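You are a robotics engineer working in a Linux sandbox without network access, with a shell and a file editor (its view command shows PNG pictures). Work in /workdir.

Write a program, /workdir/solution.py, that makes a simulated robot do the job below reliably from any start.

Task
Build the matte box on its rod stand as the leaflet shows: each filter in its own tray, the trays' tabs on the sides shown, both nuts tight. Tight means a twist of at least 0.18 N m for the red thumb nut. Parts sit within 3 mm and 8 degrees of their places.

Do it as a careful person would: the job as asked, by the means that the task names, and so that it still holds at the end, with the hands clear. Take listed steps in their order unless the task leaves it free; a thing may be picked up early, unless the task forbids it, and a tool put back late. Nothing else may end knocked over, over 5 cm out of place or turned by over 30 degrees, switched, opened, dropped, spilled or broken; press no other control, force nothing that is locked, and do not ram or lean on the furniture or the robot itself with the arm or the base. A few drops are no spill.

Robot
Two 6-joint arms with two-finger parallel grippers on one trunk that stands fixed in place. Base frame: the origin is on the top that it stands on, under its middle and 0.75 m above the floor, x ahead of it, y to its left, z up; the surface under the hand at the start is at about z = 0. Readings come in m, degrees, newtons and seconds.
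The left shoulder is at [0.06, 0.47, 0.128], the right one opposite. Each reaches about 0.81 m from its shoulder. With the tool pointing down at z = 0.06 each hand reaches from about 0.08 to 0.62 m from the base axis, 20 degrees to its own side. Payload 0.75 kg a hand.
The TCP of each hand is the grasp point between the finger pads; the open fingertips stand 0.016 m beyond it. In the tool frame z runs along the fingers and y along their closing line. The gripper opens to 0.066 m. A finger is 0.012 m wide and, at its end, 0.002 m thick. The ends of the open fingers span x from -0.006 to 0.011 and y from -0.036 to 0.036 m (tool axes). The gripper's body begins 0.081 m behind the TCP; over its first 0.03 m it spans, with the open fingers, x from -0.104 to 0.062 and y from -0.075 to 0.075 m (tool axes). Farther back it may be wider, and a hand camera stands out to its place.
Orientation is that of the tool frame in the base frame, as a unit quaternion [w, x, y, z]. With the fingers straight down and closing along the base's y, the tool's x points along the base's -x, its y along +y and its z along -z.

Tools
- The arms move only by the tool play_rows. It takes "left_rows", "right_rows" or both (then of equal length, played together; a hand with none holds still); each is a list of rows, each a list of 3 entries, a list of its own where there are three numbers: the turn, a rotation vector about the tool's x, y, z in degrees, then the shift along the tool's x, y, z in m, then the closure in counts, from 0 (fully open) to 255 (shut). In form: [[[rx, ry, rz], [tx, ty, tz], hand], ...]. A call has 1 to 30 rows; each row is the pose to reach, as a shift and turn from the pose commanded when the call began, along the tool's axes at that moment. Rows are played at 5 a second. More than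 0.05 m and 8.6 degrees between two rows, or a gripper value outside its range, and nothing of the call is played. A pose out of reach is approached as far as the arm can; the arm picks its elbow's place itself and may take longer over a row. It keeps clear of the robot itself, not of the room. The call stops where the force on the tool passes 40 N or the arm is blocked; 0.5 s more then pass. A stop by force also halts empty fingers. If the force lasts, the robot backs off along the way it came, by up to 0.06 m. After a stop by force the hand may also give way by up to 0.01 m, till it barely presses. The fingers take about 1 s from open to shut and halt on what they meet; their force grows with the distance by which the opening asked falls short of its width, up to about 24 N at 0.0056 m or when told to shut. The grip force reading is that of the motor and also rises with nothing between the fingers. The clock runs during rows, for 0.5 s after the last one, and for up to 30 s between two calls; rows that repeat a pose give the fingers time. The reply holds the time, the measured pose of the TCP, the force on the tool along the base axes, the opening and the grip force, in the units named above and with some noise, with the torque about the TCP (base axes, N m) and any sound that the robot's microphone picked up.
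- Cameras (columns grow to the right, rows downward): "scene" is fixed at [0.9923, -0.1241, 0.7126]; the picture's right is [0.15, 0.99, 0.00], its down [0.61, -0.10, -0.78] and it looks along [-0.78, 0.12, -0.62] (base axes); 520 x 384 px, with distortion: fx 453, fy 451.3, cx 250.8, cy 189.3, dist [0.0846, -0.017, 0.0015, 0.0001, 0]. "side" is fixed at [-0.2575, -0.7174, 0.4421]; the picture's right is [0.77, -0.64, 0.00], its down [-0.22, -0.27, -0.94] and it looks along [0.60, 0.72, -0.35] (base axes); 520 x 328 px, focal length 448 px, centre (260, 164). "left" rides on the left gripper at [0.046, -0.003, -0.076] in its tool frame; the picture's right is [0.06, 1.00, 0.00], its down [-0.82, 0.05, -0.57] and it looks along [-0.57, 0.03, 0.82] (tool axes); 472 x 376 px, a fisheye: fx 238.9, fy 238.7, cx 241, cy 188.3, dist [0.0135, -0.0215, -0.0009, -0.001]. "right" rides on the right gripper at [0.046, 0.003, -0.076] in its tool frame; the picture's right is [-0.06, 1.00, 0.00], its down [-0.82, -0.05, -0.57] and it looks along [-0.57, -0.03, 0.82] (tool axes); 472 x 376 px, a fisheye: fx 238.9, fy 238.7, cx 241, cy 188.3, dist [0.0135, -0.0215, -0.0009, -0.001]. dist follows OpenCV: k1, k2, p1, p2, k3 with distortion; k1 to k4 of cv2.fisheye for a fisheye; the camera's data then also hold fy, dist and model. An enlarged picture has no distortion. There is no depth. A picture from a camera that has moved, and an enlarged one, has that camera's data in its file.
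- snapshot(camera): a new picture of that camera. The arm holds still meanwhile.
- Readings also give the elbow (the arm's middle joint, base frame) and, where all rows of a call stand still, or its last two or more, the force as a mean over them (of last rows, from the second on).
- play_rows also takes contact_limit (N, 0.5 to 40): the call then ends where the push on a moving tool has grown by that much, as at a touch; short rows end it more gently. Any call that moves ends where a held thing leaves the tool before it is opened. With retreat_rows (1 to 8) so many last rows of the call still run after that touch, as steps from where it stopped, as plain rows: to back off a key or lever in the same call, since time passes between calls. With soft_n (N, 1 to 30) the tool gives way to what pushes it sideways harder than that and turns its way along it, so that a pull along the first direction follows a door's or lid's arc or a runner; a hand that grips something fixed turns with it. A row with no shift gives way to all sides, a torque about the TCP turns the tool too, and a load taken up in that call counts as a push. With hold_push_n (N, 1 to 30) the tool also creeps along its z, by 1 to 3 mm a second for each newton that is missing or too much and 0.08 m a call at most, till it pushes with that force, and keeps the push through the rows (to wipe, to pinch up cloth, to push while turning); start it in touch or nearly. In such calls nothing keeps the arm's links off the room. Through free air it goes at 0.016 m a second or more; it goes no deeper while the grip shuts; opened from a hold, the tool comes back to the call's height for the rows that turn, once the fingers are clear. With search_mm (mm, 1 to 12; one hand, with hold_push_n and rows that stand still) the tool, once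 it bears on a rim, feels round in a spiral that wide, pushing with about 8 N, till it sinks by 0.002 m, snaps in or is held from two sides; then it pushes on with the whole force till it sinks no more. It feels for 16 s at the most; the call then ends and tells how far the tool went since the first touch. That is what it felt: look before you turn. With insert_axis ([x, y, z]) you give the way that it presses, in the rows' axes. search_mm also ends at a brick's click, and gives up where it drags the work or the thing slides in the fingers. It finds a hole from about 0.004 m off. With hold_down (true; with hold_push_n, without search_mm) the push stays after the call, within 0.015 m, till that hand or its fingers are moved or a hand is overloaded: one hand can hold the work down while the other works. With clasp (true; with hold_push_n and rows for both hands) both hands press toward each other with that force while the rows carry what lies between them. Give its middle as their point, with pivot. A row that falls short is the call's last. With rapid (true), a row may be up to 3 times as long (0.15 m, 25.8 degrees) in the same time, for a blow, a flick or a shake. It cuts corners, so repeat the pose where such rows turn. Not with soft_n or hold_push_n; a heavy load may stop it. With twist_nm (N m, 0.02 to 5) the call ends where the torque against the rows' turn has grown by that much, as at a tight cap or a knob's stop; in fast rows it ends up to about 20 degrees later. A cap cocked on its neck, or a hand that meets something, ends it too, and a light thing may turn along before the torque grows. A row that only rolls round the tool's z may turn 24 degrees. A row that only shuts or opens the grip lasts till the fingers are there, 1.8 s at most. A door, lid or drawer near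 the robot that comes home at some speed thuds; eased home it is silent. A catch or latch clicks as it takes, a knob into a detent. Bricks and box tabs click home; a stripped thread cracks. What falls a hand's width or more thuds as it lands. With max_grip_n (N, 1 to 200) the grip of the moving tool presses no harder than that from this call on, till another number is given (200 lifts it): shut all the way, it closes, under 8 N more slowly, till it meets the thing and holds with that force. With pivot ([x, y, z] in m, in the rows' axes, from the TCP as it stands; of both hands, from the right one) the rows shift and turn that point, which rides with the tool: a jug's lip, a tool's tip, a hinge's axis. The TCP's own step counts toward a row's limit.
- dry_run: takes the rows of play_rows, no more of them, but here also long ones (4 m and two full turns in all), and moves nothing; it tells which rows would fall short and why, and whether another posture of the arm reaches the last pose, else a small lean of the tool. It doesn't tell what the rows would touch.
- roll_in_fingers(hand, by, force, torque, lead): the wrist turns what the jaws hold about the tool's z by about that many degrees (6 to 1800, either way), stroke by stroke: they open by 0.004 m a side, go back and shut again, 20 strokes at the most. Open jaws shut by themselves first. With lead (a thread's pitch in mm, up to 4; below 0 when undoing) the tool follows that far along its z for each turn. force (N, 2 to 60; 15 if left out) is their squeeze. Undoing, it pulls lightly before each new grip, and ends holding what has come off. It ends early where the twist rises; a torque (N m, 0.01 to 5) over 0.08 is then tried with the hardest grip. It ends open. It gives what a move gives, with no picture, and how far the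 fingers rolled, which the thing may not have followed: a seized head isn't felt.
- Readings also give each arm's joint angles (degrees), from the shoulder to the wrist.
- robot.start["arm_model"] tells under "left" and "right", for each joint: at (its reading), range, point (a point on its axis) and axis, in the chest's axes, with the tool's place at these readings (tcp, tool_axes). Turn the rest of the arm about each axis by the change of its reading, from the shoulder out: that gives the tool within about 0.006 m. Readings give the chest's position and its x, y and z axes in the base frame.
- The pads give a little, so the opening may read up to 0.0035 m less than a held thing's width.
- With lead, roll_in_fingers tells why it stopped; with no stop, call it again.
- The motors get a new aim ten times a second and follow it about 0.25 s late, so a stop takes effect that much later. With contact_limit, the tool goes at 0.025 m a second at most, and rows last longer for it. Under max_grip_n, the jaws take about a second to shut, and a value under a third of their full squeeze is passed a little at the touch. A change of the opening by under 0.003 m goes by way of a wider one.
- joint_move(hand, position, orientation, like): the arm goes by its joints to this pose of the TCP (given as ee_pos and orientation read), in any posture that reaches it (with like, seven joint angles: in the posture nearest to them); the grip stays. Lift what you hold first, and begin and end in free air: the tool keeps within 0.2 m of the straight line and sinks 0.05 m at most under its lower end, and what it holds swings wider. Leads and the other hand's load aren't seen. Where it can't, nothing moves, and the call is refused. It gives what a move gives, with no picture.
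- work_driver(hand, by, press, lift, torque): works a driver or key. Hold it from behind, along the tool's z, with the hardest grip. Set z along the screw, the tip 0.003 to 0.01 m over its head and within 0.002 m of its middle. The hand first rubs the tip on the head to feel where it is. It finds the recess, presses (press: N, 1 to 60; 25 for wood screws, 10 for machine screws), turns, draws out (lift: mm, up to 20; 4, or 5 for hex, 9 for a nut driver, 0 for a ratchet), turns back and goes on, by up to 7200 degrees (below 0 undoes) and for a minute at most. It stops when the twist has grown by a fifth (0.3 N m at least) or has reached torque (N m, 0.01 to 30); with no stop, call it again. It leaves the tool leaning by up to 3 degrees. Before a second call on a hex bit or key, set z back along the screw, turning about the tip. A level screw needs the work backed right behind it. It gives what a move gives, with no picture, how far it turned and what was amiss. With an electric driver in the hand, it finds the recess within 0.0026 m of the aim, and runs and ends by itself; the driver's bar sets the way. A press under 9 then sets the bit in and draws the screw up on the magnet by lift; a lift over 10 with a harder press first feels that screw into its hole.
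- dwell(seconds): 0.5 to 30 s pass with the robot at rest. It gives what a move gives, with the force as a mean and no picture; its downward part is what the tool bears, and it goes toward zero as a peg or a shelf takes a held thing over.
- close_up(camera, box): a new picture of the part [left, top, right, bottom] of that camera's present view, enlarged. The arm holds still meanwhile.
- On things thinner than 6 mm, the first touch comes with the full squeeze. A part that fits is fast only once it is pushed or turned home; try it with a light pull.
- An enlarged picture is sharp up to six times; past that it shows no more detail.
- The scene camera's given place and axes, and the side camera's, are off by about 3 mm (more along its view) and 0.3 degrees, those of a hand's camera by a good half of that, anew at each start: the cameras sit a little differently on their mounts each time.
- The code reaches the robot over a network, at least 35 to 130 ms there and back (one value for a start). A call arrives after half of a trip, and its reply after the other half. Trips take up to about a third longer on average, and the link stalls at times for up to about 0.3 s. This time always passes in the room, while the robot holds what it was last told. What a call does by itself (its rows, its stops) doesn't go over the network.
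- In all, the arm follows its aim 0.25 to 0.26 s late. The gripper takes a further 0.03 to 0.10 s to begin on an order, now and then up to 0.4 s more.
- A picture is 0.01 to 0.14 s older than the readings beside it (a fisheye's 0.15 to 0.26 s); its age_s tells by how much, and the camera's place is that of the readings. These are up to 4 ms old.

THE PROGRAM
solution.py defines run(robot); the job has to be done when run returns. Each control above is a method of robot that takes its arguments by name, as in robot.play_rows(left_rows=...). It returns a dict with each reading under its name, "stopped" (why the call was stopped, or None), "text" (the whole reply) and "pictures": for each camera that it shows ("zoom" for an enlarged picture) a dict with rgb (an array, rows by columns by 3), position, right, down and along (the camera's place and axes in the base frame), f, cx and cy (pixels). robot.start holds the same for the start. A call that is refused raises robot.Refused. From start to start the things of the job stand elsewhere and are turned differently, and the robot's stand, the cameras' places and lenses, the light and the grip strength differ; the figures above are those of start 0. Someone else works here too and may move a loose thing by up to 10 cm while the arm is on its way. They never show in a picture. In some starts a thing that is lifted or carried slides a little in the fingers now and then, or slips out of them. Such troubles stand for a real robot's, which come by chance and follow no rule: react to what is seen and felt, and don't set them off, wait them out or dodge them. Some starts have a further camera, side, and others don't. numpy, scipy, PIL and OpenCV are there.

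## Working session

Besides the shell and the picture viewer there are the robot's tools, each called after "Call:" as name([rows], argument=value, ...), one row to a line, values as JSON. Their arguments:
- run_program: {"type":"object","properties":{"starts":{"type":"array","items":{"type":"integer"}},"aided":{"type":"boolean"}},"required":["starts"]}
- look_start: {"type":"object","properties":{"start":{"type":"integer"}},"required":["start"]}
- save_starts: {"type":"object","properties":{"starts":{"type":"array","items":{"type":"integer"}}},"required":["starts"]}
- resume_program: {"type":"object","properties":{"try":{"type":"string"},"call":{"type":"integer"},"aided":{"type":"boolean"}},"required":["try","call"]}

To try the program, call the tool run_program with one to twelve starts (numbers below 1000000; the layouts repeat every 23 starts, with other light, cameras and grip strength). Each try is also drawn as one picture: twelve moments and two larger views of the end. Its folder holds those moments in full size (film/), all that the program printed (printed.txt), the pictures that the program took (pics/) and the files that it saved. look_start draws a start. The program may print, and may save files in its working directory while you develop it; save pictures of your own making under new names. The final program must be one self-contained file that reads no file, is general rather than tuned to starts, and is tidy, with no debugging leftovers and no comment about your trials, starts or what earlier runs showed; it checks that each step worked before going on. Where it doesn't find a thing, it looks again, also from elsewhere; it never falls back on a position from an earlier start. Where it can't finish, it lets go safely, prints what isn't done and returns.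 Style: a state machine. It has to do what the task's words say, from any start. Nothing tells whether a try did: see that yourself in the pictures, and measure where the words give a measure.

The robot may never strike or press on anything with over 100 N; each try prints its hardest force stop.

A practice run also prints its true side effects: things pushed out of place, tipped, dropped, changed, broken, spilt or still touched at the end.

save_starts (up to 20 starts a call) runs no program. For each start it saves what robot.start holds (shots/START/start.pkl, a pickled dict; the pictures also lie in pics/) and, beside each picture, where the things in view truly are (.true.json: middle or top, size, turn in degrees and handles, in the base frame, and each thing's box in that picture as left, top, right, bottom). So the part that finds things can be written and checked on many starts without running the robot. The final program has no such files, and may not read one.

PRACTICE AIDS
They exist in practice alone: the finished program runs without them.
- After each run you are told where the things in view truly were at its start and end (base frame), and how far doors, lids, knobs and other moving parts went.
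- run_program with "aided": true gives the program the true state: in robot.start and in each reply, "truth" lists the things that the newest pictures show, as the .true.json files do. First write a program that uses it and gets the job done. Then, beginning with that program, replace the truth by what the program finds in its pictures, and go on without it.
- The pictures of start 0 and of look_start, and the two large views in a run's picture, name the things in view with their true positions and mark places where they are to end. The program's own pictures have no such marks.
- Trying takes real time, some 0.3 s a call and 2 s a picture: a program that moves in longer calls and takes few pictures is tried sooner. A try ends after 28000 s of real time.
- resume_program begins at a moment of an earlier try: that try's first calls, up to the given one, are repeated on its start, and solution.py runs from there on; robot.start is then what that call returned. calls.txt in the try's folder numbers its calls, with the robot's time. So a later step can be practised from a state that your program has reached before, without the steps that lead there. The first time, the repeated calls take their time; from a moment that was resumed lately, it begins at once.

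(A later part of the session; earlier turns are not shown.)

```bash
cd /workdir; cat src/i_skills.py
```

```text
# ---------------------------------------------------------------- skills: taking, carrying, fitting and screwing

HELD = ((4, 0.7, 4), (2, 6, 2))
LOOSE = ((6, 6, 1), (1.5, 1.5, 4))
RACKED = ((1.2, 1.2, 0.5), (1.5, 1.5, 1))
GUIDED = ((0.5, 0.6, 4), (0.4, 0.5, 0.4))
SEATED = ((0.5, 0.6, 0.15), (0.1, 0.2, 0.6))
PECKS = np.array([(0, 0), (1, 0), (-1, 0), (0, -1), (0, 1), (1, -1), (-1, 1), (-1, -1), (1, 1)])
LIGHT_GRIP = 22.5 * MM
TWIST = 0.18
WRENCH = 24


class Setback(Exception):
    """A step did not work out."""


def require(condition, what):
    if not condition:
        raise Setback(what)


class Hands(Planner):
    def go(self, arm, goal):
        arrived = self.visit(arm, goal)
        self.check_hold(arm)
        require(arrived, f"the {arm.name} arm found no way")

    def holds(self, arm, grip):
        return max(grip.thickness - 4 * MM, 1.8 * MM) < arm.width < grip.thickness + 4 * MM

    def check_hold(self, arm):
        thing = self.held(arm)
        if thing is not None and not self.holds(arm, thing.grip):
            thing.lose()
            raise Setback(f"the {thing.name} slipped out of the fingers")

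    def tool_for(self, thing, T):
        return T @ inv(thing.link.T)

    # ---- measuring

    def measure(self, arms, thing, spread, spots=None, host=None, guesses=()):
        """Fits the hands and a thing to wide pictures and to close-ups of it, or of spots on it; tells whether it was seen."""
        wide, link, things = [self.orient(arm) for arm in arms], thing.link, [thing, host]
        if thing.holder:
            about = inv(link.T) @ shift(*PINCH)
            nudges = [turn("y", a) for a in (4, -4, 9, -9)] + [shift(x * MM, 0, z * MM) for x, z in ((0, 5), (5, 0), (-5, 0))]
        else:
            about = pose(link.T[:3, :3].T, thing.shape.middle)
            nudges = [shift(*way) for way in around((0, 0, 0), 1.2 * MM * np.array(spread[0])) if np.abs(way).max() > 3 * MM]
        link.trust(spread, about)
        if host is not None:
            host.link.trust(SEATED, pose(None, host.shape.middle))
        for picture in wide:
            picture.bodies = self.bodies(things)
        starts = [link.T, *guesses] + [link.T @ about @ nudge @ inv(about) for nudge in nudges]
        coarse = best_fit(wide, link, starts, (6, 4, 2.5, 1.5), 5, enough=0.75)
        note("coarse", coarse, link)
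        close = []
        for picture in wide:
            regions = [apply(thing.T, thing.shape.points)] if spots is None else [
                around(spot, 0.018) for spot in apply(thing.T, spots) if not picture.hidden(around(spot, 6 * MM)).all()]
            close += [self.close_up(picture.arm, region, things) for region in regions]
        pictures = wide + [picture for picture in close if picture is not None]
        fit = Fit(pictures, (8, 5, 3, 1.5, 1), 7)
        seen = fit.merit(link, 1.5) > 0.5
        note("measure", thing, fit, pictures, host)
        if seen:
            self.learn(fit)
        else:
            for free in fit.columns:
                free.T = free.expected
        for free in filter(None, things):
            free.link.trust(None)
        return seen

    # ---- taking and leaving

    def reach(self, arm, T, back):
        """Comes straight to a pose from a short way off, with a correction on the way."""
        before = shift(*back) @ T
        require(self.slide(arm, before, rest=False), "the hand was stopped on its way in")
        error = pose_error(arm.T, before)
        self.correct(arm, error)
        self.slide(arm, T, step=0.005)
        note("reach", error / UNITS, pose_error(arm.T, T) / UNITS)
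        return gap(arm.T, T)[0] < 4 * MM

    def approach(self, arm, thing, grip):
        """Brings the open hand in front of a thing and measures it from there; tells whether it was seen."""
        start = arm.posture_for(thing.T @ grip.T @ shift(0, 0, -BACK_OFF), exact=False)
        require(start is not None, f"the {thing.name} is out of reach")
        roomy = self.obstacles(arm, alone=thing.holder is None).clearance(arm.parts(start, OPEN)[:2]) > 8 * MM
        self.grip(arm, OPEN if roomy else grip.opening)
        self.go(arm, start)
        if thing.holder:
            self.check_hold(thing.holder)
            return self.measure([arm, thing.holder], thing, HELD)
        return self.measure([arm], thing, RACKED if thing.firm else LOOSE)

    def close_on(self, arm, thing, grip):
        """Moves in on a thing that has just been measured, and shuts the fingers on it."""
        self.grip(arm, grip.opening)
        T = thing.T @ grip.T
        self.slide(arm, T @ shift(0, 0, -BACK_OFF))
        if self.reach(arm, T, -0.022 * T[:3, 2]):
            self.grip(arm, 0.0)
            note("gripped", arm.width / MM, arm.squeeze, pose_error(arm.T, T) / UNITS)
            if self.holds(arm, grip):
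                thing.put(thing.T, arm)
                thing.link.T[1, 3] -= (thing.link.T @ grip.T)[1, 3]
                thing.grip, thing.firm = grip, False
                return
        thing.misses.append((arm, T))
        self.withdraw(arm, grip.opening)
        raise Setback(f"the fingers missed the {thing.name}")

    def lift(self, arm, height):
        self.slide(arm, shift(0, 0, height) @ arm.T)
        self.check_hold(arm)

    def withdraw(self, arm, width):
        """Opens the fingers and draws the hand back along them."""
        thing = self.held(arm)
        if thing is not None:
            thing.put(thing.T)
        self.grip(arm, width)
        self.slide(arm, arm.T @ shift(0, 0, -BACK_OFF))

    def set_down(self, thing, T):
        arm = thing.holder
        self.go(arm, arm.posture_for(self.tool_for(thing, shift(0, 0, 0.03) @ T), exact=False))
        self.measure([arm], thing, HELD)
        self.reach(arm, self.tool_for(thing, shift(0, 0, -MM) @ T), 0.012 * UP)
        self.check_hold(arm)
        self.withdraw(arm, thing.grip.opening)
        thing.put(shift(*thing.T[:2, 3], T[2, 3]) @ turn("z", heading(thing.T)))

    def put_aside(self, thing):
        """Stands a held thing back in its rack, or else on a free place."""
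        arm, rack = thing.holder, self.racks.get(thing)
        for degrees in (0, 180) if rack else ():
            seat = Seat(thing, rack, (0, 0, 0), 20, [(0, -50, 0), (0, 50, 0)], (0.7, 1.0), degrees=degrees)
            if best_grip([thing.grip], [Stop(self, arm, thing, seat.T, letting_go=True)])[1]:
                self.fit_in(seat)
                return thing.put(seat.T)
        for T in self.rests(thing):
            if best_grip([thing.grip], [Stop(self, arm, thing, T)])[1]:
                return self.set_down(thing, T)
        raise Setback(f"there is no place to put the {thing.name} down")

    def let_down(self, thing):
        """Lowers a held thing as far as there is room under it, and lets it go."""
        arm, obstacles = thing.holder, self.obstacles(thing.holder)
        T = arm.T
        while (q := arm.posture_for(shift(0, 0, -3 * MM) @ T)) is not None and obstacles.clearance(self.moving(arm, q)) > 0:
            T = shift(0, 0, -3 * MM) @ T
        self.slide(arm, T)
        self.withdraw(arm, thing.grip.opening)

    def hand_over(self, thing, T, taker, grip):
        giver, opening = thing.holder, thing.grip.opening
        self.go(giver, giver.posture_for(self.tool_for(thing, T), exact=False))
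        require(self.approach(taker, thing, grip), f"the {thing.name} wasn't seen in the hand")
        self.close_on(taker, thing, grip)
        self.withdraw(giver, opening)
        self.check_hold(taker)

    # ---- fitting a part into its seat

    def watch(self, seat, arm):
        """Brings this arm's camera to where it sees the part meet its guides."""
        thing, worker = seat.thing, seat.thing.holder
        spots = apply(seat.above(seat.entry), seat.mates)
        seen = np.vstack([around(spot + 4 * MM * UP, 7 * MM) for spot in spots])
        low = worker.posture_for(self.tool_for(thing, seat.above(seat.drop)), exact=False)
        side = np.sign(arm.kin.shoulder[1])
        wishes = [(-side * azimuth, dip, distance, 0) for distance in (0.17, 0.2, 0.24, 0.29, 0.35)
                  for azimuth, dip in ((55, 45), (70, 45), (40, 45), (55, 30), (85, 45), (70, 30), (40, 30), (90, 30), (110, 35))]
        goal = self.view_posture(arm, spots.mean(0), wishes, seen, avoid=[] if low is None else self.moving(worker, low))
        if goal is not None:
            self.grip(arm, OPEN)
        return goal is not None and self.travel(arm, goal)

    def posture_over(self, seat, height, beside=(0, 0)):
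        """The posture that holds the part so far (mm) above the mouth of its guides."""
        T = seat.above(seat.entry + height * MM, beside)
        q = seat.thing.holder.posture_for(self.tool_for(seat.thing, T))
        require(q is not None, f"the {seat.thing.name}'s place is out of reach")
        return q

    def hover(self, seat, beside, tries):
        """Comes down to just over the guides, always the same way, till the readings show the part in line."""
        thing, arm = seat.thing, seat.thing.holder
        for attempt in range(tries):
            line = [self.posture_over(seat, height, beside) for height in (13, 10, 7, 5, 3)]
            way, inward = line[-1] - line[0], line[0] - self.posture_over(seat, 13, beside + seat.aside + MM)
            slack = np.sign(np.where(np.abs(way) > 0.08 * DEG, way, inward)) * np.maximum(0.5 * DEG - np.abs(way), 0)
            self.follow(arm, [line[0] - slack] * 2 + line, exact=True)
            self.check_hold(arm)
            offset = seat.offset(seat.entry + 3 * MM, beside)
            note("hover", offset.ravel() / MM)
            require(offset[:, 2].mean() < 6 * MM, f"the {thing.name} met something on its way down")
            if (np.abs(offset) < np.r_[0.7 * seat.play, 1.3 * MM]).all():
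                return
            if attempt < tries - 1:
                self.correct(arm, 0.8 * pose_error(arm.T, arm.pose_at(line[-1])))

    def peck(self, seat, beside):
        """Goes on down into the guides' mouth; tells whether the readings show that the part went in."""
        arm = seat.thing.holder
        line = [self.posture_over(seat, height, beside) for height in (3, 2, 1, 0, -1.5, -3, -5)]
        self.follow(arm, line, exact=True, rest=False, onward=True)
        self.check_hold(arm)
        note("pecked", beside / MM, seat.offset(seat.entry).ravel() / MM)
        return seat.height < seat.entry - 2.2 * MM

    def lower(self, seat):
        """Runs the part down its guides in short steps; tells whether it got far enough to be let go."""
        thing, arm = seat.thing, seat.thing.holder
        top, bottom = seat.height, seat.drop - 2 * MM * (seat.drop == 0)
        for height in np.linspace(top, bottom, 2 + int(abs(top - bottom) / 0.02))[1:]:
            self.slide(arm, self.tool_for(thing, seat.above(height)), step=0.005, rest=False)
            self.check_hold(arm)
            note("lowered", height / MM, seat.offset(height).ravel() / MM, self.reply[arm.name + "_ft_force"])
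            if seat.height > height + 5 * MM:
                break
        return seat.height < seat.drop + max(5 * MM, 0.2 * seat.entry)

    def fit_in(self, seat):
        """Lines the held part up over its guides, lowers it into them and lets it go; gives the arms that see it."""
        thing, arm = seat.thing, seat.thing.holder
        self.go(arm, self.posture_over(seat, 22, seat.aside))
        eyes = [arm] + [self.other(arm)] * self.watch(seat, self.other(arm))
        host = None if seat.host is self.stand else seat.host

        def look():
            seen = self.measure(eyes, thing, HELD, None if thing.shape is NUT else seat.mates, host)
            require(seen, f"the {thing.name} wasn't seen in the hand")

        look()
        for beside in PECKS * (seat.play + 0.6 * MM):
            self.hover(seat, beside, 2)
            look()
            self.hover(seat, beside, 3)
            if self.peck(seat, beside):
                look()
                if seat.engaged and self.lower(seat):
                    self.slide(arm, arm.T)
                    self.withdraw(arm, thing.grip.release)
                    return eyes
            self.lift(arm, 6 * MM - seat.offset(seat.entry)[:, 2].min())
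        raise Setback(f"the {thing.name} didn't enter its guides")

    def push_home(self, seat, arm, grip):
        """Presses a part that sits too high down its guides with the shut fingertips."""
        thing = seat.thing
        point = apply(grip.T, PINCH)
        while thing.shape.distance([point])[0] < 0:
            point = point + 0.5 * MM * UP
        tips = shift(*point) @ pose(grip.T[:3, :3]) @ shift(-PINCH[0], 0, -FINGERS[1].high[2])
        self.grip(arm, 2.5 * MM)
        self.go(arm, arm.posture_for(shift(0, 0, 0.03) @ thing.T @ tips))
        self.reach(arm, shift(0, 0, -3 * MM) @ seat.T @ tips, (seat.height + 0.012) * UP)
        self.slide(arm, shift(0, 0, 0.03) @ arm.T)
        self.grip(arm, grip.opening)

    # ---- screwing a nut down

    def sweep(self, swing, degrees, **options):
        if degrees != swing.at:
            require(self.follow(swing.arm, swing.arc(swing.at, degrees), onward=True, **options), "the hand was stopped at the nut")
            swing.at = degrees

    def stroke(self, swing):
        """Takes the nut lightly, turns it, lets it go and comes back."""
        arm = swing.arm
        self.sweep(swing, swing.first)
        there, back = (self.aims_along(arm, swing.arc(a, b), True) for a, b in ((swing.first, swing.last), (swing.last, swing.first)))
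        counts = [closure(LIGHT_GRIP)] * (len(there) + 2) + [closure(swing.grip.opening)] * (len(back) + 1)
        require(self.play(arm, [arm.aim] + there + there[-1:] * 2 + back, counts), "turning the nut was stopped")
        swing.height = max(swing.height - swing.lead, 0.0)
        error = pose_error(arm.T, swing.tool(swing.first))
        note("stroke", swing.height / MM, error / UNITS, self.reply["time"])
        self.correct(arm, 0.3 * error)

    def gauge(self, swing):
        """Measures how high the nut sits, and how the housing lies under it."""
        nut = swing.seat.thing
        nut.put(swing.seat.above(swing.height), self.stand)
        require(self.measure([swing.arm], nut, GUIDED, host=self.housing), f"the {nut.name} wasn't seen on its stud")
        swing.height = max(swing.seat.height, 0.0)
        note("nut height", swing.seat.height / MM, self.housing)

    def run_down(self, swing):
        """Brings the open fingers round a nut on its stud and turns it till it is about down."""
        T, before = swing.tool(swing.middle), np.inf
        require(self.reach(swing.arm, T, -0.022 * T[:3, 2]), "the fingers didn't get round the nut")
        while 2 * MM < swing.height < before - 0.5 * MM:
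            before = swing.height
            for _ in range(int(min(swing.height - MM, 3.5 * MM) / swing.lead) + 1):
                self.stroke(swing)
            self.gauge(swing)

    def wrench(self, swing):
        """Gives the nut a short turn with the hardest grip; tells the twist that the wrist feels at its end."""
        arm = swing.arm
        self.sweep(swing, swing.middle + WRENCH / 2)
        self.grip(arm, 0.0)
        self.sweep(swing, swing.middle - WRENCH / 2, rest=False)
        twist = -(self.reply[arm.name + "_wrist_torque"] @ read_pose(self.reply, arm.name)[:3, 2])
        note("tighten", swing.at, twist, self.reply[arm.name + "_ft_force"] @ read_pose(self.reply, arm.name)[:3, 1], swing)
        self.grip(arm, swing.grip.opening)
        return twist

    def tighten(self, swing):
        """Turns the nut on till it has withstood the hardest grip several times; tells whether it has."""
        twists = [0.0]
        while len(twists) < 25 and sum(twist > TWIST for twist in twists) < 6:
            twists.append(self.wrench(swing))
            for _ in range(2 * (max(twists[-2:]) < 0.7 * TWIST)):
                self.stroke(swing)
        return len(twists) < 25
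```

```bash
cd /workdir; cat src/h_plan.py
```

```text
# ---------------------------------------------------------------- grips, and choosing among them

PINCH = np.array([4.2, 0.0, 13.0]) * MM
BACK_OFF = 0.04
RISE = 0.035
AMPLE = 11.5
PITCH = 1.0 * MM


class Grip:
    """A way to hold a thing (mm, degrees). Leaning above zero puts the camera under the wrist."""

    def __init__(self, point, closing, leaning, thickness, opening, cost=0.0):
        y = unit(closing)
        z = turn(y, -leaning)[:3, :3] @ -UP
        R = np.c_[np.cross(y, z), y, z]
        self.T = pose(R, np.array(point) * MM - R @ PINCH)
        self.thickness, self.opening, self.leaning, self.cost = thickness * MM, opening * MM, leaning, cost
        self.release = self.thickness + 9 * MM

    def solids(self, T, back=0.0):
        T = T @ self.T @ shift(0, 0, -back)
        return [(FINGERS[s], T @ shift(0, s * self.opening / 2, 0)) for s in SIDES] + [(HAND, T)]


def both_ways(point, axis, leanings, thickness, opening, cost=0.0, best=0):
    return [Grip(point, s * np.eye(3)["xy".index(axis)], a, thickness, opening, cost + 0.08 * abs(a - best))
            for s in SIDES for a in leanings]


def clear_of(shape, grips):
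    """Those grips at which the open hand gets to the shape without touching it."""
    alone = Obstacles([(shape, shift(0, 0, 1))])
    return [grip for grip in grips if all(alone.clearance(grip.solids(shift(0, 0, 1), back)) > 0 for back in (0, 0.01, 0.02))]


def nut_grips(leaning):
    return [Grip((0, 0, 8.5), turn("z", a)[:3, 0], leaning, 26, opening, 0.08 * abs(leaning - 20) + (opening < 40))
            for a in range(0, 360, 15) for opening in (46, 35)]


LEANINGS = (0, 12, -12, 24, -24, 36, -36, 48, -48)
GRIPS = {
    HOUSING: [Grip((11, s * 35, 88), (u, 0, 0), -s * u * a, 4.7, 34, 0.08 * a) for s in SIDES for u in SIDES for a in range(0, 49, 12)],
    TRAY: both_ways((0, 64.5, 113.5), "y", LEANINGS + (58, -58), 27, 46, best=-30),
    FILTER: both_ways((0, 0, 78), "x", LEANINGS, 4, 24),
    HOOD: both_ways((1.9, 0, 109.5), "y", LEANINGS, 44, 64) + both_ways((1.9, 0, 111.5), "x", LEANINGS, 19, 38, 1),
    FLAG: clear_of(FLAG, both_ways((-38, 0, 24), "y", LEANINGS, 40, 60) + both_ways((-38, 0, 29), "y", LEANINGS, 40, 60, 2)
                   + both_ways((-37, 0, 32), "x", LEANINGS, 16, 32, 4)),
}
NUT_GRIPS = [nut_grips(leaning) for leaning in (15, -15, 25, -25, 35, -35, 45, -45, 55, 0)]
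CORNER_GRIPS = [Grip((0, s * 34, 76), (u, 0, 0), s * u * a, 4, 24, 0.02 * a)
                for s in SIDES for u in SIDES for a in (45, 60, 75, 88)]


class Stop:
    """A pose at which an arm takes a thing up or lets it go, and how far it rises straight from there."""

    def __init__(self, world, arm, thing, T, rise=RISE, letting_go=False):
        self.arm, self.thing, self.T, self.rise, self.letting_go = arm, thing, T, rise, letting_go
        self.obstacles, self.eases, self.rooms = world.obstacles(arm, [thing], alone=True), {}, {}

    def postures(self, grip):
        poses = [self.T @ grip.T, self.T @ grip.T @ shift(0, 0, -BACK_OFF), shift(0, 0, self.rise) @ self.T @ grip.T]
        return [self.arm.posture_for(T, exact=False) for T in poses]

    def ease(self, grip):
        if grip not in self.eases:
            postures = self.postures(grip)
            ease = min(self.arm.kin.ease(q) for q in postures)
            self.eases[grip] = ease if ease < 0 or np.ptp(postures, axis=0).max() < 60 * DEG else -90.0
            for distance, angle in (gap(T, self.T @ grip.T) for arm, T in self.thing.misses if arm is self.arm):
                self.eases[grip] = min(self.eases[grip], 15) * (0.6 if distance < 0.02 and angle < 35 else 1)
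        return self.eases[grip]

    def room(self, grip):
        if grip not in self.rooms:
            width = grip.release if self.letting_go else grip.opening
            parts = [self.arm.parts(q, width) for q in self.postures(grip)]
            self.rooms[grip] = min(min(self.obstacles.clearance(solids[:2], 0.006), self.obstacles.clearance(solids[2:4], 0.012) - 0.004)
                                   for solids in parts)
        return self.rooms[grip]


def best_grip(grips, stops, beat=-np.inf):
    """The merit of the grip that suits all these stops best, and that grip; None if none has more merit than asked."""
    hopes = []
    for grip in grips:
        ease = 15.0
        for stop in stops:
            ease = min(ease, stop.ease(grip)) if ease > 2 else ease
        if ease > 2:
            hopes.append((ease - grip.cost, grip))
    best = None
    for hope, grip in sorted(hopes, key=lambda item: -item[0]):
        if hope <= beat:
            break
        room = 0.008
        for stop in stops:
            room = min(room, stop.room(grip)) if room > 0.5 * MM else room
        merit = hope - 1.5 * max(0.0, 4 - room / MM)
        if room > 0.5 * MM and merit > beat:
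            best, beat = grip, merit
    return beat, best


class Leg:
    """One carry: the arm, its grip, and the pose to which the thing goes."""

    def __init__(self, merit=-np.inf, start=None, grip=None, goal=None, kind=None, then=None):
        self.merit, self.grip, self.goal, self.kind, self.then = merit, grip, goal, kind, then
        if start is not None:
            self.arm, self.thing, self.rise = start.arm, start.thing, start.rise


def best_of(legs):
    return max(legs, key=lambda leg: leg.merit, default=Leg())


class Seat:
    """Where a part belongs on its host (mm): its place there, the height at which it meets its guides, the points of
    it that meet them first, the play there, the side to come from, and the height at which it is let go."""

    def __init__(self, thing, host, place, entry, mates, play, aside=(0, 0), drop=0, degrees=0):
        self.thing, self.host, self.local = thing, host, shift(*np.array(place) * MM) @ turn("z", degrees)
        self.entry, self.mates, self.play, self.aside, self.drop = (np.array(v) * MM for v in (entry, mates, play, aside, drop))
        self.loose = 6 * MM * (thing.shape is NUT)

    def above(self, height, beside=(0, 0)):
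        return self.host.T @ shift(*beside, height) @ self.local

    @property
    def T(self):
        return self.above(0.0)

    def turn_to(self, T):
        """Takes the heading of this pose, for a part that may sit either way round."""
        if self.thing.shape in (NUT, FILTER):
            degrees = heading(inv(self.T) @ T)
            self.local = self.local @ turn("z", degrees if self.thing.shape is NUT else 180 * round(degrees / 180))

    def offset(self, height=0.0, beside=(0, 0)):
        """How far the mating points are from where they should be at this height, along the part's axes."""
        return apply(inv(self.above(height, beside)) @ self.thing.T, self.mates) - self.mates

    @property
    def height(self):
        return self.offset()[:, 2].max()

    @property
    def engaged(self):
        """Whether the part is in its guides."""
        return (np.abs(self.offset()[:, :2]) < self.play + 2 * MM).all() and self.height < self.entry - 1.5 * MM


class Swing:
    """The longest free stroke, clockwise from one heading to another, that an arm with this lean can give a nut."""

    def __init__(self, world, seat, arm, leaning):
        self.seat, self.arm, self.height = seat, arm, 0.0
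        self.grip, self.first, self.last = Grip((0, 0, 9), (1, 0, 0), leaning, 26, 35), 0, 0
        obstacles, postures = world.obstacles(arm, [seat.thing], alone=True), []
        for degrees in range(0, 360, 5):
            q = arm.posture_for(self.tool(degrees), exact=False)
            parts = arm.parts(q, self.grip.opening) if arm.kin.ease(q) > 3 else None
            free = parts and obstacles.clearance(parts[:2], 0.003) > 0.002 and obstacles.clearance(parts[2:4], 0.006) > 0.005
            postures.append(q if free else None)
        run = 0
        for k in range(144):
            q, before = postures[k % 72], postures[(k - 1) % 72]
            run = run + 5 if q is not None and before is not None and np.abs(q - before).max() < 14 * DEG else 0
            if run > self.first - self.last:
                self.first, self.last = 5 * k, 5 * k - run
        self.height, self.lead = max(seat.height, 0.0), (self.first - self.last) / 360 * PITCH
        self.at = self.middle = (self.first + self.last) / 2

    def tool(self, degrees):
        return self.seat.above(self.height) @ turn("z", degrees) @ self.grip.T

    def arc(self, a, b, step=7.5):
        headings = np.linspace(a, b, 2 + int(0.999 * abs(b - a) / step))[1:]
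        return [self.arm.posture_for(self.tool(degrees)) for degrees in headings]


class Planner(Finder):
    def carry(self, thing, start, end, kind):
        """The best leg between two stops. A nut may arrive turned any way."""
        if thing.shape is not NUT:
            merit, grip = best_grip(GRIPS[thing.shape], [start, end])
            return Leg(merit, start, grip, end.T, kind)
        best = Leg()
        for grips in NUT_GRIPS:
            merit, first = best_grip(grips, [start], best.merit)
            other, second = best_grip(grips, [end], best.merit) if first else (0, None)
            if second:
                best = Leg(min(merit, other), start, first, end.T @ second.T @ inv(first.T), kind)
            if best.merit > AMPLE:
                break
        return best

    def rests(self, thing):
        """Free places between the two arms at which a thing may be put down."""
        obstacles = self.obstacles(self.left, [thing, self.board], alone=True)
        shoulders = np.array([T[:2, 3] for _, T in self.trunk[:2]])
        places = sorted(product(np.arange(-0.238, 0.03, 0.02), np.arange(-0.22, 0.23, 0.02)),
                        key=lambda place: np.linalg.norm(shoulders - place, axis=1).max())
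        poses = [self.stand.T @ shift(0.024, 0, 0.04) @ turn("z", a) for a in (90, -90) if thing is self.housing]
        for degrees in (0,) if thing.shape is NUT else range(0, 360, 45):
            chosen = []
            for place in places:
                T = shift(*place) @ turn("z", degrees)
                if (len(chosen) < (8 if thing.shape is NUT else 3) and all(gap(T, other)[0] > 0.07 for other in chosen)
                        and (ground(apply(T, thing.shape.points), -0.005) == 0).all()
                        and obstacles.clearance([(thing.shape, shift(0, 0, 0.01) @ T)], 0.02) > (0.019 if thing.shape is NUT else 0.011)):
                    chosen.append(T)
            poses += chosen
        return poses

    def by_way_of_rest(self, thing, starts, ends):
        best = Leg()
        for T in self.rests(thing):
            takes = [Stop(self, arm, thing, T) for arm in self.arms]
            second = best_of(self.carry(thing, take, end, "fit") for take, end in zip(takes, ends))
            if second.merit > best.merit:
                first = best_of(self.carry(thing, start, take, "rest") for start, take in zip(starts, takes))
                first.merit = min(first.merit, second.merit + 1)
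                best = best_of([best, first])
            if best.merit > AMPLE:
                break
        return best

    def meeting(self, thing, giver, grip, taker, other):
        """The best pose in the air at which one hand can take a thing from the other, and its merit."""
        best = (-np.inf, None)
        for x, y, z, degrees in product((-0.2, -0.12), (0.0, 0.07, 0.14), (0.17,), range(0, 360, 30)):
            T = shift(x, y, z) @ turn("z", degrees)
            postures = [(arm, arm.posture_for(T @ g.T @ shift(0, 0, -back), exact=False))
                        for arm, g in ((giver, grip), (taker, other)) for back in (0, BACK_OFF)]
            ease = min(arm.kin.ease(q) for arm, q in postures)
            if ease > max(best[0], 2):
                solids = [arm.parts(q, 0.03)[:4] for arm, q in postures[::2]]
                if (self.obstacles(giver, [thing], alone=True).clearance(solids[0] + solids[1]) > 0.02
                        and Obstacles(solids[0]).clearance(solids[1][3:]) > 0.025):
                    best = (ease, T)
        return best

    def by_way_of_hands(self, thing, start, end):
        """A leg that ends in the other hand. A filter may arrive either way round."""
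        best = Leg()
        for degrees in (0, 180):
            goal = Stop(self, end.arm, thing, end.T @ turn("z", degrees), end.rise, True)
            for grip, other in product(CORNER_GRIPS, GRIPS[FILTER]):
                merit = min(best_grip([grip], [start])[0], best_grip([other], [goal])[0] + 2)
                if merit > best.merit and all(Obstacles(grip.solids(shift(0, 0, 1), a)).clearance(other.solids(shift(0, 0, 1), b)) > 0.01
                                              for a, b in ((0, 0), (0, BACK_OFF), (BACK_OFF, 0))):
                    ease, T = self.meeting(thing, start.arm, grip, end.arm, other)
                    best = best_of([best, Leg(min(merit, ease), start, grip, T, "pass", Leg(0, goal, other, goal.T, "fit"))])
        return best

    def ends(self, seat, thing):
        return [Stop(self, arm, thing, seat.above(seat.drop), seat.entry + 0.022 - seat.drop, True) for arm in self.arms]

    def pair_off(self, one, other):
        """Gives each stud the nut that is easiest to bring to it."""
        merits = []
        for _ in range(2):
            legs = [self.plan(seat) for seat in (one, other)]
            merits.append(min(leg.merit - 5 * (leg.kind != "fit") for leg in legs))
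            if merits[-1] > 5 or merits[-1] > merits[0]:
                return
            one.thing, other.thing = other.thing, one.thing

    def out_of_the_way(self, seat, studs):
        """A leg that moves a nut which the mounted housing would put out of reach, or None."""
        starts = {stud.thing: [Stop(self, arm, stud.thing, stud.thing.T) for arm in self.arms] for stud in studs}
        self.everything.append(Thing("housing", HOUSING, seat.T))
        legs = []
        for nut, stops in starts.items():
            later = (self.carry(nut, Stop(self, end.arm, nut, nut.T), end, "fit") for stud in studs for end in self.ends(stud, nut))
            if not any(leg.merit > 3 for leg in later):
                legs.append(self.by_way_of_rest(nut, stops, self.ends(studs[0], nut)))
        self.everything.pop()
        return best_of(legs) if best_of(legs).merit > 3 else None

    def best_swing(self, seat):
        swings = [Swing(self, seat, arm, s * leaning) for arm in self.arms for s in SIDES for leaning in (14, 20, 27, 35)]
        return max(swings, key=lambda swing: swing.first - swing.last - 0.3 * abs(swing.grip.leaning))

    def plan(self, seat):
        """The next leg on a part's way to its seat."""
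        thing = seat.thing
        rise = seat.entry + 0.015 - seat.offset()[:, 2].min() if seat.engaged else RISE
        starts = [Stop(self, arm, thing, thing.T, rise) for arm in self.arms]
        ends = self.ends(seat, thing)
        best = best_of(self.carry(thing, start, end, "fit") for start, end in zip(starts, ends))
        if best.merit < 5:
            if thing.shape is FILTER:
                detour = best_of(self.by_way_of_hands(thing, start, end) for start, end in zip(starts, ends[::-1]))
            else:
                detour = self.by_way_of_rest(thing, starts, ends) if thing.shape in (HOUSING, HOOD, NUT) else Leg()
            best = detour if detour.merit > best.merit + 4 else best
        return best


def seats_of(kit):
    """The steps of the leaflet, in its order."""
    def ends(x, y):
        return [(x, -y, 0), (x, y, 0)]

    return [Seat(kit.housing, kit.stand, (-18, 0, 40), 20.5, ends(-32, 28), (0.7, 0.7)),
            *(Seat(nut, kit.stand, (-50, y, 46), 14.5, [(0, 0, 0)], (1.0, 1.0), drop=7) for nut, y in zip(kit.nuts, (28, -28))),
            Seat(kit.blue, kit.housing, (19, 0, 6), 100, ends(0, 56), (0.7, 1.0)),
            Seat(kit.grey, kit.blue, (0, 0, 5.4), 100.6, ends(0, 50), (0.7, 1.0), (0, -14), drop=24),
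            Seat(kit.yellow, kit.housing, (32.9, 0, 6), 100, ends(0, 56), (0.7, 1.0), (10, 0), degrees=180),
            Seat(kit.orange, kit.yellow, (0, 0, 5.4), 100.6, ends(0, 50), (0.7, 1.0), (-6, -14), drop=24),
            Seat(kit.hood, kit.housing, (73.95, 0, 6), 100, ends(-30.15, 56), (0.8, 1.0), (10, 0)),
            Seat(kit.flag, kit.hood, (38.9, 0, 105), 17, ends(-37, 16), (0.5, 0.6))]
```

```bash
cd /workdir; cat src/f_arm.py; cat src/c_models.py
```

```text
# ---------------------------------------------------------------- the arms: where they truly are, and moving them

OPEN = 0.066
FRICTION = np.array([0.22, 0.56, 0.48, 0.25, 0.15, 0.17]) * DEG
JOINT_SPREAD = np.array([2.5, 1.0, 1.5, 4.0, 3.0, 3.0]) * DEG
UNITS = np.r_[[MM] * 3, [DEG] * 3]


def pose_error(A, B):
    """The shift and the turn, along the axes of their common frame, that take pose A to pose B."""
    return np.r_[B[:3, 3] - A[:3, 3], matrix_rotvec(B[:3, :3] @ A[:3, :3].T)]


def displaced(T, error):
    return pose(rotvec_matrix(error[3:]) @ T[:3, :3], T[:3, 3] + error[:3])


def closure(width):
    return int(round(255 * (1 - np.clip(width / OPEN, 0, 1))))


def read_pose(reply, name):
    w, x, y, z = reply[name + "_orientation"]
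    return pose(Rotation.from_quat([x, y, z, w]).as_matrix(), reply[name + "_ee_pos"])


class Arm:
    """One arm. Postures are joint angles as read; poses are true ones, in the board's frame."""

    def __init__(self, name, start):
        self.name = name
        self.kin = Kinematics(start["arm_model"][name], np.array(start["chest position"]))
        self.base, self.offsets = np.eye(4), np.zeros(6)
        self.doubt = np.diag(np.r_[[0.0] * 6, JOINT_SPREAD ** 2])
        self.fixes, self.last_fix = [], None
        self.aim, self.bias, self.count, self.drift = None, np.zeros(6), 0, np.inf
        self.goal, self.lead = None, np.zeros(6)
        self.lens = start["pictures"][name]
        self.q = None
        self.update(start)
        self.home = self.q
        self.given_mount = inv(self.kin.forward(self.q)) @ camera_pose(self.lens)
        self.mount = Link(self.given_mount)

    def update(self, reply):
        self.width, self.squeeze = reply[self.name + "_width"], reply[self.name + "_grip_force"]
        self.read(self.kin.from_reading(reply[self.name + "_joint angles"]), read_pose(reply, self.name), 0.04)

    def read(self, q, T, trust):
        """Takes the posture that agrees best with the angles and the pose as read."""
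        scale = np.r_[[0.12] * 3, [0.07] * 3] * UNITS
        J, error = self.kin.jacobian(q) / scale[:, None], pose_error(self.kin.forward(q), T) / scale
        self.now = q + np.linalg.solve(J.T @ J + np.eye(6) / (trust * DEG) ** 2, J.T @ error)
        if self.q is None or np.abs(pose_error(self.kin.forward(self.q), T) / scale).max() > 3.3:
            self.renew()

    def renew(self):
        """Begins a new estimate of the tool's pose from the readings."""
        self.q = self.now
        T, J = self.pose_at(self.q), self.sensitivity(self.q)
        kept = self.nearness(T) ** 2
        variance = np.diag(J @ self.doubt @ J.T) / UNITS ** 2 + np.r_[[2.0] * 3, [0.4] * 3] ** 2
        spread = np.sqrt((1 - kept) * variance + kept * (self.last_fix[2] ** 2 if kept else 0))
        self.spread = spread[:3].max() + 0.6, spread[3:].max() + 0.15
        self.tool = Link(T, self.spread)

    @property
    def T(self):
        return self.pose_at(self.now)

    @property
    def chain(self):
        return [self.tool]

    def model(self, q):
        return self.base @ self.kin.forward(q + self.offsets)

    def sensitivity(self, q):
        """How the tool's pose changes with the base's pose and with the joints' offsets."""
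        J = np.hstack([np.eye(6), np.kron(np.eye(2), self.base[:3, :3]) @ self.kin.jacobian(q + self.offsets)])
        J[:3, 3:6] = np.cross(np.eye(3), self.model(q)[:3, 3] - self.base[:3, 3]).T
        return J

    def nearness(self, T):
        """How much of what the last picture showed of the model's error holds at this pose."""
        if self.last_fix is None:
            return 0.0
        distance, angle = gap(self.last_fix[1], T)
        return np.exp(-0.5 * ((distance / 0.12) ** 2 + (angle / 30) ** 2))

    def local_error(self, T):
        if self.last_fix is None:
            return np.zeros(6)
        q, seen, _ = self.last_fix
        return self.nearness(T) * pose_error(self.model(q), seen)

    def pose_at(self, q):
        T = self.model(q)
        return displaced(T, self.local_error(T))

    def posture_for(self, T, exact=True):
        """The posture that brings the tool to a pose, or None."""
        q = self.kin.inverse(inv(self.base) @ (displaced(T, -self.local_error(T)) if exact else T))
        return None if q is None else wrap((q - self.offsets) / DEG) * DEG

    def parts(self, q, width):
        """The arm's solids and their poses in a posture."""
        elbow, wrist, axes, T = self.kin.frames(q + self.offsets)
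        T = self.base @ T
        solids = [(FINGERS[s], T @ shift(0, s * width / 2, 0)) for s in SIDES] + [(HAND, T)]
        for shape, a, b in ((FOREARM, elbow, wrist), (UPPER_ARM, self.kin.shoulder, elbow)):
            along = unit(b - a)
            solids.append((shape, self.base @ pose(np.c_[np.cross(axes[1], along), axes[1], along], a)))
        return solids

    def sag(self, q):
        """By how much the joints hang below their aims."""
        elbow, wrist, axes, T = self.kin.frames(q)
        out = np.cross(axes[1], UP)
        hand = T[:3, 3] - 0.1 * T[:3, 2]
        return np.array([0, SAG[0] * ((elbow - self.kin.shoulder) @ out) + SAG[1] * ((hand - self.kin.shoulder) @ out),
                         SAG[2] * ((hand - elbow) @ out), 0, 0, 0]) * DEG


SAG = (1.0, 2.0, 1.8)


def calibrate(arms):
    """Fits the robot's place on the board and the joints' offsets to all poses that pictures have shown."""
    for scale in (300, 60, 20, 20):
        base = arms[0].base
        H = np.diag(np.r_[np.array([300, 300, 1.5, 0.15, 0.15, 60]) * UNITS, JOINT_SPREAD, JOINT_SPREAD] ** -2.0)
        level = pose_error(base, shift(*base[:2, 3], TABLE) @ turn("z", heading(base)))
        g = H @ np.r_[level, -arms[0].offsets, -arms[1].offsets]
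        for k, arm in enumerate(arms):
            columns = np.r_[0:6, 6 * k + 6:6 * k + 12]
            J = np.hstack([np.zeros((3, 6)), arm.kin.jacobian(arm.home + arm.offsets)[:3]])
            error = (arm.kin.forward(arm.home) - arm.kin.forward(arm.home + arm.offsets))[:3, 3]
            terms = [(J, error, np.eye(3) / (7 * MM) ** 2)]
            terms += [(arm.sensitivity(q), pose_error(arm.model(q), T), weight) for q, T, weight in arm.fixes]
            for J, error, weight in terms:
                weight = weight / (1 + error @ weight @ error / scale)
                H[np.ix_(columns, columns)] += J.T @ weight @ J
                g[columns] += J.T @ weight @ error
        covariance = np.linalg.inv(H)
        step = covariance @ g
        for k, arm in enumerate(arms):
            columns = np.r_[0:6, 6 * k + 6:6 * k + 12]
            arm.base, arm.offsets = displaced(base, step[:6]), arm.offsets + step[columns[6:]]
            arm.doubt = covariance[np.ix_(columns, columns)]


TABLE = -11 * MM


class Driver:
    """Plays joint paths as rows, with the joints' sag and friction made up for."""

    def __init__(self, robot):
        self.robot = robot
        self.arms = self.left, self.right = Arm("left", robot.start), Arm("right", robot.start)
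        self.reply = robot.start

    def call(self, tool, **arguments):
        reply = getattr(self.robot, tool)(**arguments)
        if "left_width" in reply:
            self.reply = reply
            for arm in self.arms:
                arm.update(reply)
        return reply

    def anchor(self, arm):
        """Makes the commanded pose a known one. The hand has to be in free air."""
        arm.aim = np.clip(arm.now - arm.sag(arm.now), *arm.kin.limits.T)
        T = arm.kin.forward(arm.aim)
        x, y, z, w = Rotation.from_matrix(T[:3, :3]).as_quat()
        self.call("joint_move", hand=arm.name, position=T[:3, 3].tolist(), orientation=[w, x, y, z])
        arm.bias, arm.drift = np.zeros(6), 0

    def play(self, arm, aims, counts=None, **options):
        """Sends these aims; tells whether all were played."""
        counts = [arm.count] * len(aims) if counts is None else counts
        poses, closures, last = [], [], arm.aim
        for aim, count in zip(aims, counts):
            distance, angle = gap(arm.kin.forward(last), arm.kin.forward(aim))
            n = 1 + int(max(distance / 0.042, angle / 8.4))
            poses += [last + (aim - last) * k / n for k in range(1, n + 1)]
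            closures += [int(count)] * n
            last = aim
        for first in range(0, len(poses), 30):
            back = inv(arm.kin.forward(arm.aim))
            twists = [to_twist(back @ arm.kin.forward(q)) for q in poses[first:first + 30]]
            rows = [[(v[3:] / DEG).tolist(), v[:3].tolist(), c] for v, c in zip(twists, closures[first:first + 30])]
            reply = self.call("play_rows", **{arm.name + "_rows": rows}, **options)
            arm.aim, arm.count, arm.drift = poses[first + len(rows) - 1], rows[-1][2], arm.drift + 1
            if reply["stopped"] or "out of reach" in reply["text"]:
                arm.aim, arm.drift = arm.now - arm.sag(arm.now), np.inf
                return False
        return True

    def aims_along(self, arm, path, onward=False):
        """The aims for a list of postures. Onward, the joints go on from the last path as if it had not ended."""
        aims = []
        if not onward:
            arm.goal, arm.lead = arm.now, np.zeros(6)
        for q in path:
            moves = np.abs(q - arm.goal) > 0.08 * DEG
            arm.lead = np.where(moves, np.sign(q - arm.goal) * FRICTION, arm.lead)
            arm.goal = np.where(moves, q, arm.goal)
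            aims.append(np.clip(q - arm.sag(q) + arm.bias + arm.lead, *arm.kin.limits.T))
        return aims

    def follow(self, arm, path, exact=False, rest=True, onward=False, **options):
        """Moves along a list of postures. With rest, the joints are left without strain at its end."""
        aims = self.aims_along(arm, path, onward)
        aims += [aims[-1]] * 2 + [aims[-1] - arm.lead] * rest
        if exact:
            options["soft_n"] = 30
        return self.play(arm, aims, **options)

    def correct(self, arm, error):
        """Shifts all later aims by what makes up for this error of the tool's pose."""
        J = arm.sensitivity(arm.now)[:, 6:] / UNITS[:, None]
        arm.bias += np.linalg.solve(J.T @ J + np.eye(6) / (4 * DEG) ** 2, J.T @ (error / UNITS))
        arm.bias = np.clip(arm.bias, -1.5 * DEG, 1.5 * DEG)

    def grip(self, arm, width):
        if closure(width) != arm.count:
            if arm.aim is None:
                self.anchor(arm)
            self.play(arm, [arm.aim] * 3, [closure(width)] * 3)
# ---------------------------------------------------------------- the kit and the robot, in mm
# A part's frame has its origin under its middle, z up, and x toward the front of the finished matte box.
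# The board's frame has its origin in the middle of its top, and x toward the leaflet.

SIDES = (-1, 1)


def rack(length, width, height, wall):
    return Shape([box(s * (width / 2 - wall), s * width / 2, -length / 2, length / 2, 0, height, bevel=0.5) for s in SIDES]
                 + [box(wall - width / 2, width / 2 - wall, s * (length / 2 - wall), s * length / 2, 0, height, bevel=0.5)
                    for s in SIDES])


def finger(s):
    def section(z, x0, x1, inner, outer):
        return [(x0, s * inner, z), (x1, s * inner, z), (x1, s * outer, z), (x0, s * outer, z)]

    tip, waist, root = section(16, -0.7, 9.2, -0.76, 0.3), section(-30, -16.2, 18.3, 3.25, 20.4), section(-60, -31, 22, 5, 27)
    return Shape([Piece(tip, waist), Piece(waist, root, drawn=False), rod(19, -50, 13, "y", s * 5, s * 27, 8, drawn=False),
                  box(-27, 22, s * 5, s * 27, -81, -60, drawn=False)])


BOARD = Shape([box(-260, 260, -340, 340, -11, -1, bevel=2), box(-255, 255, -335, 335, -1, -0.2)], crispness=0.2)
LEAFLET = Shape([prism([(64.3, 0), (66.5, 0), (199, 264), (197, 265)], "y", -210, 210),
                 prism([(68, 0), (257, 0), (190, 245)], "y", -140, 140, drawn=False)])
TRAY_RACK, FILTER_RACK, FLAG_HOLDER = rack(124, 21.4, 20, 5), rack(112, 15.4, 20, 5), rack(49.6, 21.4, 16, 8)
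FLAG_REST = Shape([box(-5, 5, -30, 30, 0, 39, bevel=0.8)])
STAND = Shape([box(-105, 105, -50, 50, 0, 10.7, bevel=2), box(-73, 31.7, -47.8, 47.8, 17.3, 40.1, bevel=2),
               box(-105, -85.6, -44.4, 44.4, 10.7, 39.4, bevel=2)]
              + [rod(-50, s * 28, 3, "z", 40.1, 60, 12) for s in SIDES]
              + [rod(s * 30, 28.6, 7.5, "x", -85.6, 55.3, 16) for s in SIDES])
HOUSING = Shape([box(-49, 8.6, -46, 46, 0, 6, bevel=0.2), box(8.6, 13.3, -62, 62, 0, 106, bore=(0, 59, 40), bevel=0.1),
                 box(13.3, 49, -62, 62, 0, 6, bevel=0.5)]
                + [box(13.3, 49, s * 57, s * 62, 6, 106, bevel=0.7) for s in SIDES]
                + [box(x, x + 2.5, s * 50, s * 57, 6, 106, bevel=0.7) for s in SIDES for x in (24.7, 38.6, 46.5)],
                ring(0, 59, 40, "x", 8.6, 48) + ring(0, 59, 40, "x", 13.3, 48)
                + ring(-32, -28, 3.7, "z", 6, 12) + ring(-32, 28, 3.7, "z", 6, 12))
TRAY = Shape([box(-5, 5, -56, 56, 0, 5.4, bevel=1), box(-5, 5, 51, 78, 102, 130, bevel=1.3)]
             + [box(-5, 5, s * 51, s * 56, 5.4, 106, bevel=1) for s in SIDES]
             + [box(u * 2.7, u * 5, s * 46.3, s * 51, 5.4, 106, bevel=0.5) for s in SIDES for u in SIDES])
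FILTER = Shape([box(-2, 2, -50, 50, 0, 100, bevel=0.4)])
HOOD = Shape([box(-32, -28.3, -56, 56, 0, 100, bevel=0.4),
              Piece([(-28.3, -46, 0), (-28.3, 46, 0), (-28.3, 46, 97.3), (-28.3, -46, 97.3)],
                    [(32, -78, 0), (32, 78, 0), (32, 78, 108), (32, -78, 108)]),
              box(-7.7, 11.4, -22, 22, 97, 122, bevel=1)],
             frame([(-0.45, -16.5, 122), (4.2, -16.5, 122), (4.2, 16.5, 122), (-0.45, 16.5, 122)])
             + frame([(-32, -43.5, 8), (-32, 43.5, 8), (-32, 43.5, 92), (-32, -43.5, 92)]))
FLAG_PLATE = [(-29, -22.5), (-3, -75), (45, -75), (45, 75), (-3, 75), (-29, 22.5)]
FLAG = Shape([box(-45, -29, -20, 20, 17, 40, bevel=1.3), box(-39, -35, -16, 16, 0, 17, bevel=0.5),
              Piece(*([(x, y, z + (x + 29) * 0.32) for x, y in FLAG_PLATE] for z in (22, 24.3)))])
NUT = Shape([cone((10.5, 0), (10.5, 4)), cone((12.3, 4), (13, 4.65)), cone((13, 4.65), (13, 13.35)), cone((13, 13.35), (12.3, 14))],
            ring(0, 0, 4, "z", 14, 16) + ring(0, 0, 4, "z", 0, 16))

FINGERS = {s: finger(s) for s in SIDES}
HAND = Shape([box(-32, 22, -77, 77, -108, -81), box(22, 63, -16, 16, -104, -79), box(-38, 20, -32, 32, -200, -105),
              box(-108, -38, -28, 28, -148, -103)])
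FOREARM = Shape([box(-30, 30, -38, 38, -20, 325)])
UPPER_ARM = Shape([box(-55, 45, -45, 45, -30, 335)])
ARM_BASE, ARM_BASE_GUARD = (Shape([rod(0, 0, 105 + more, "z", -128, more - 50, 12), rod(0, 0, 65 + more, "z", more - 50, more + 35, 12)])
                            for more in (0, 13))
POLE, POLE_GUARD = (Shape([rod(0, 0, 55 + more, "z", 0, 600, 12)]) for more in (0, 10))
```

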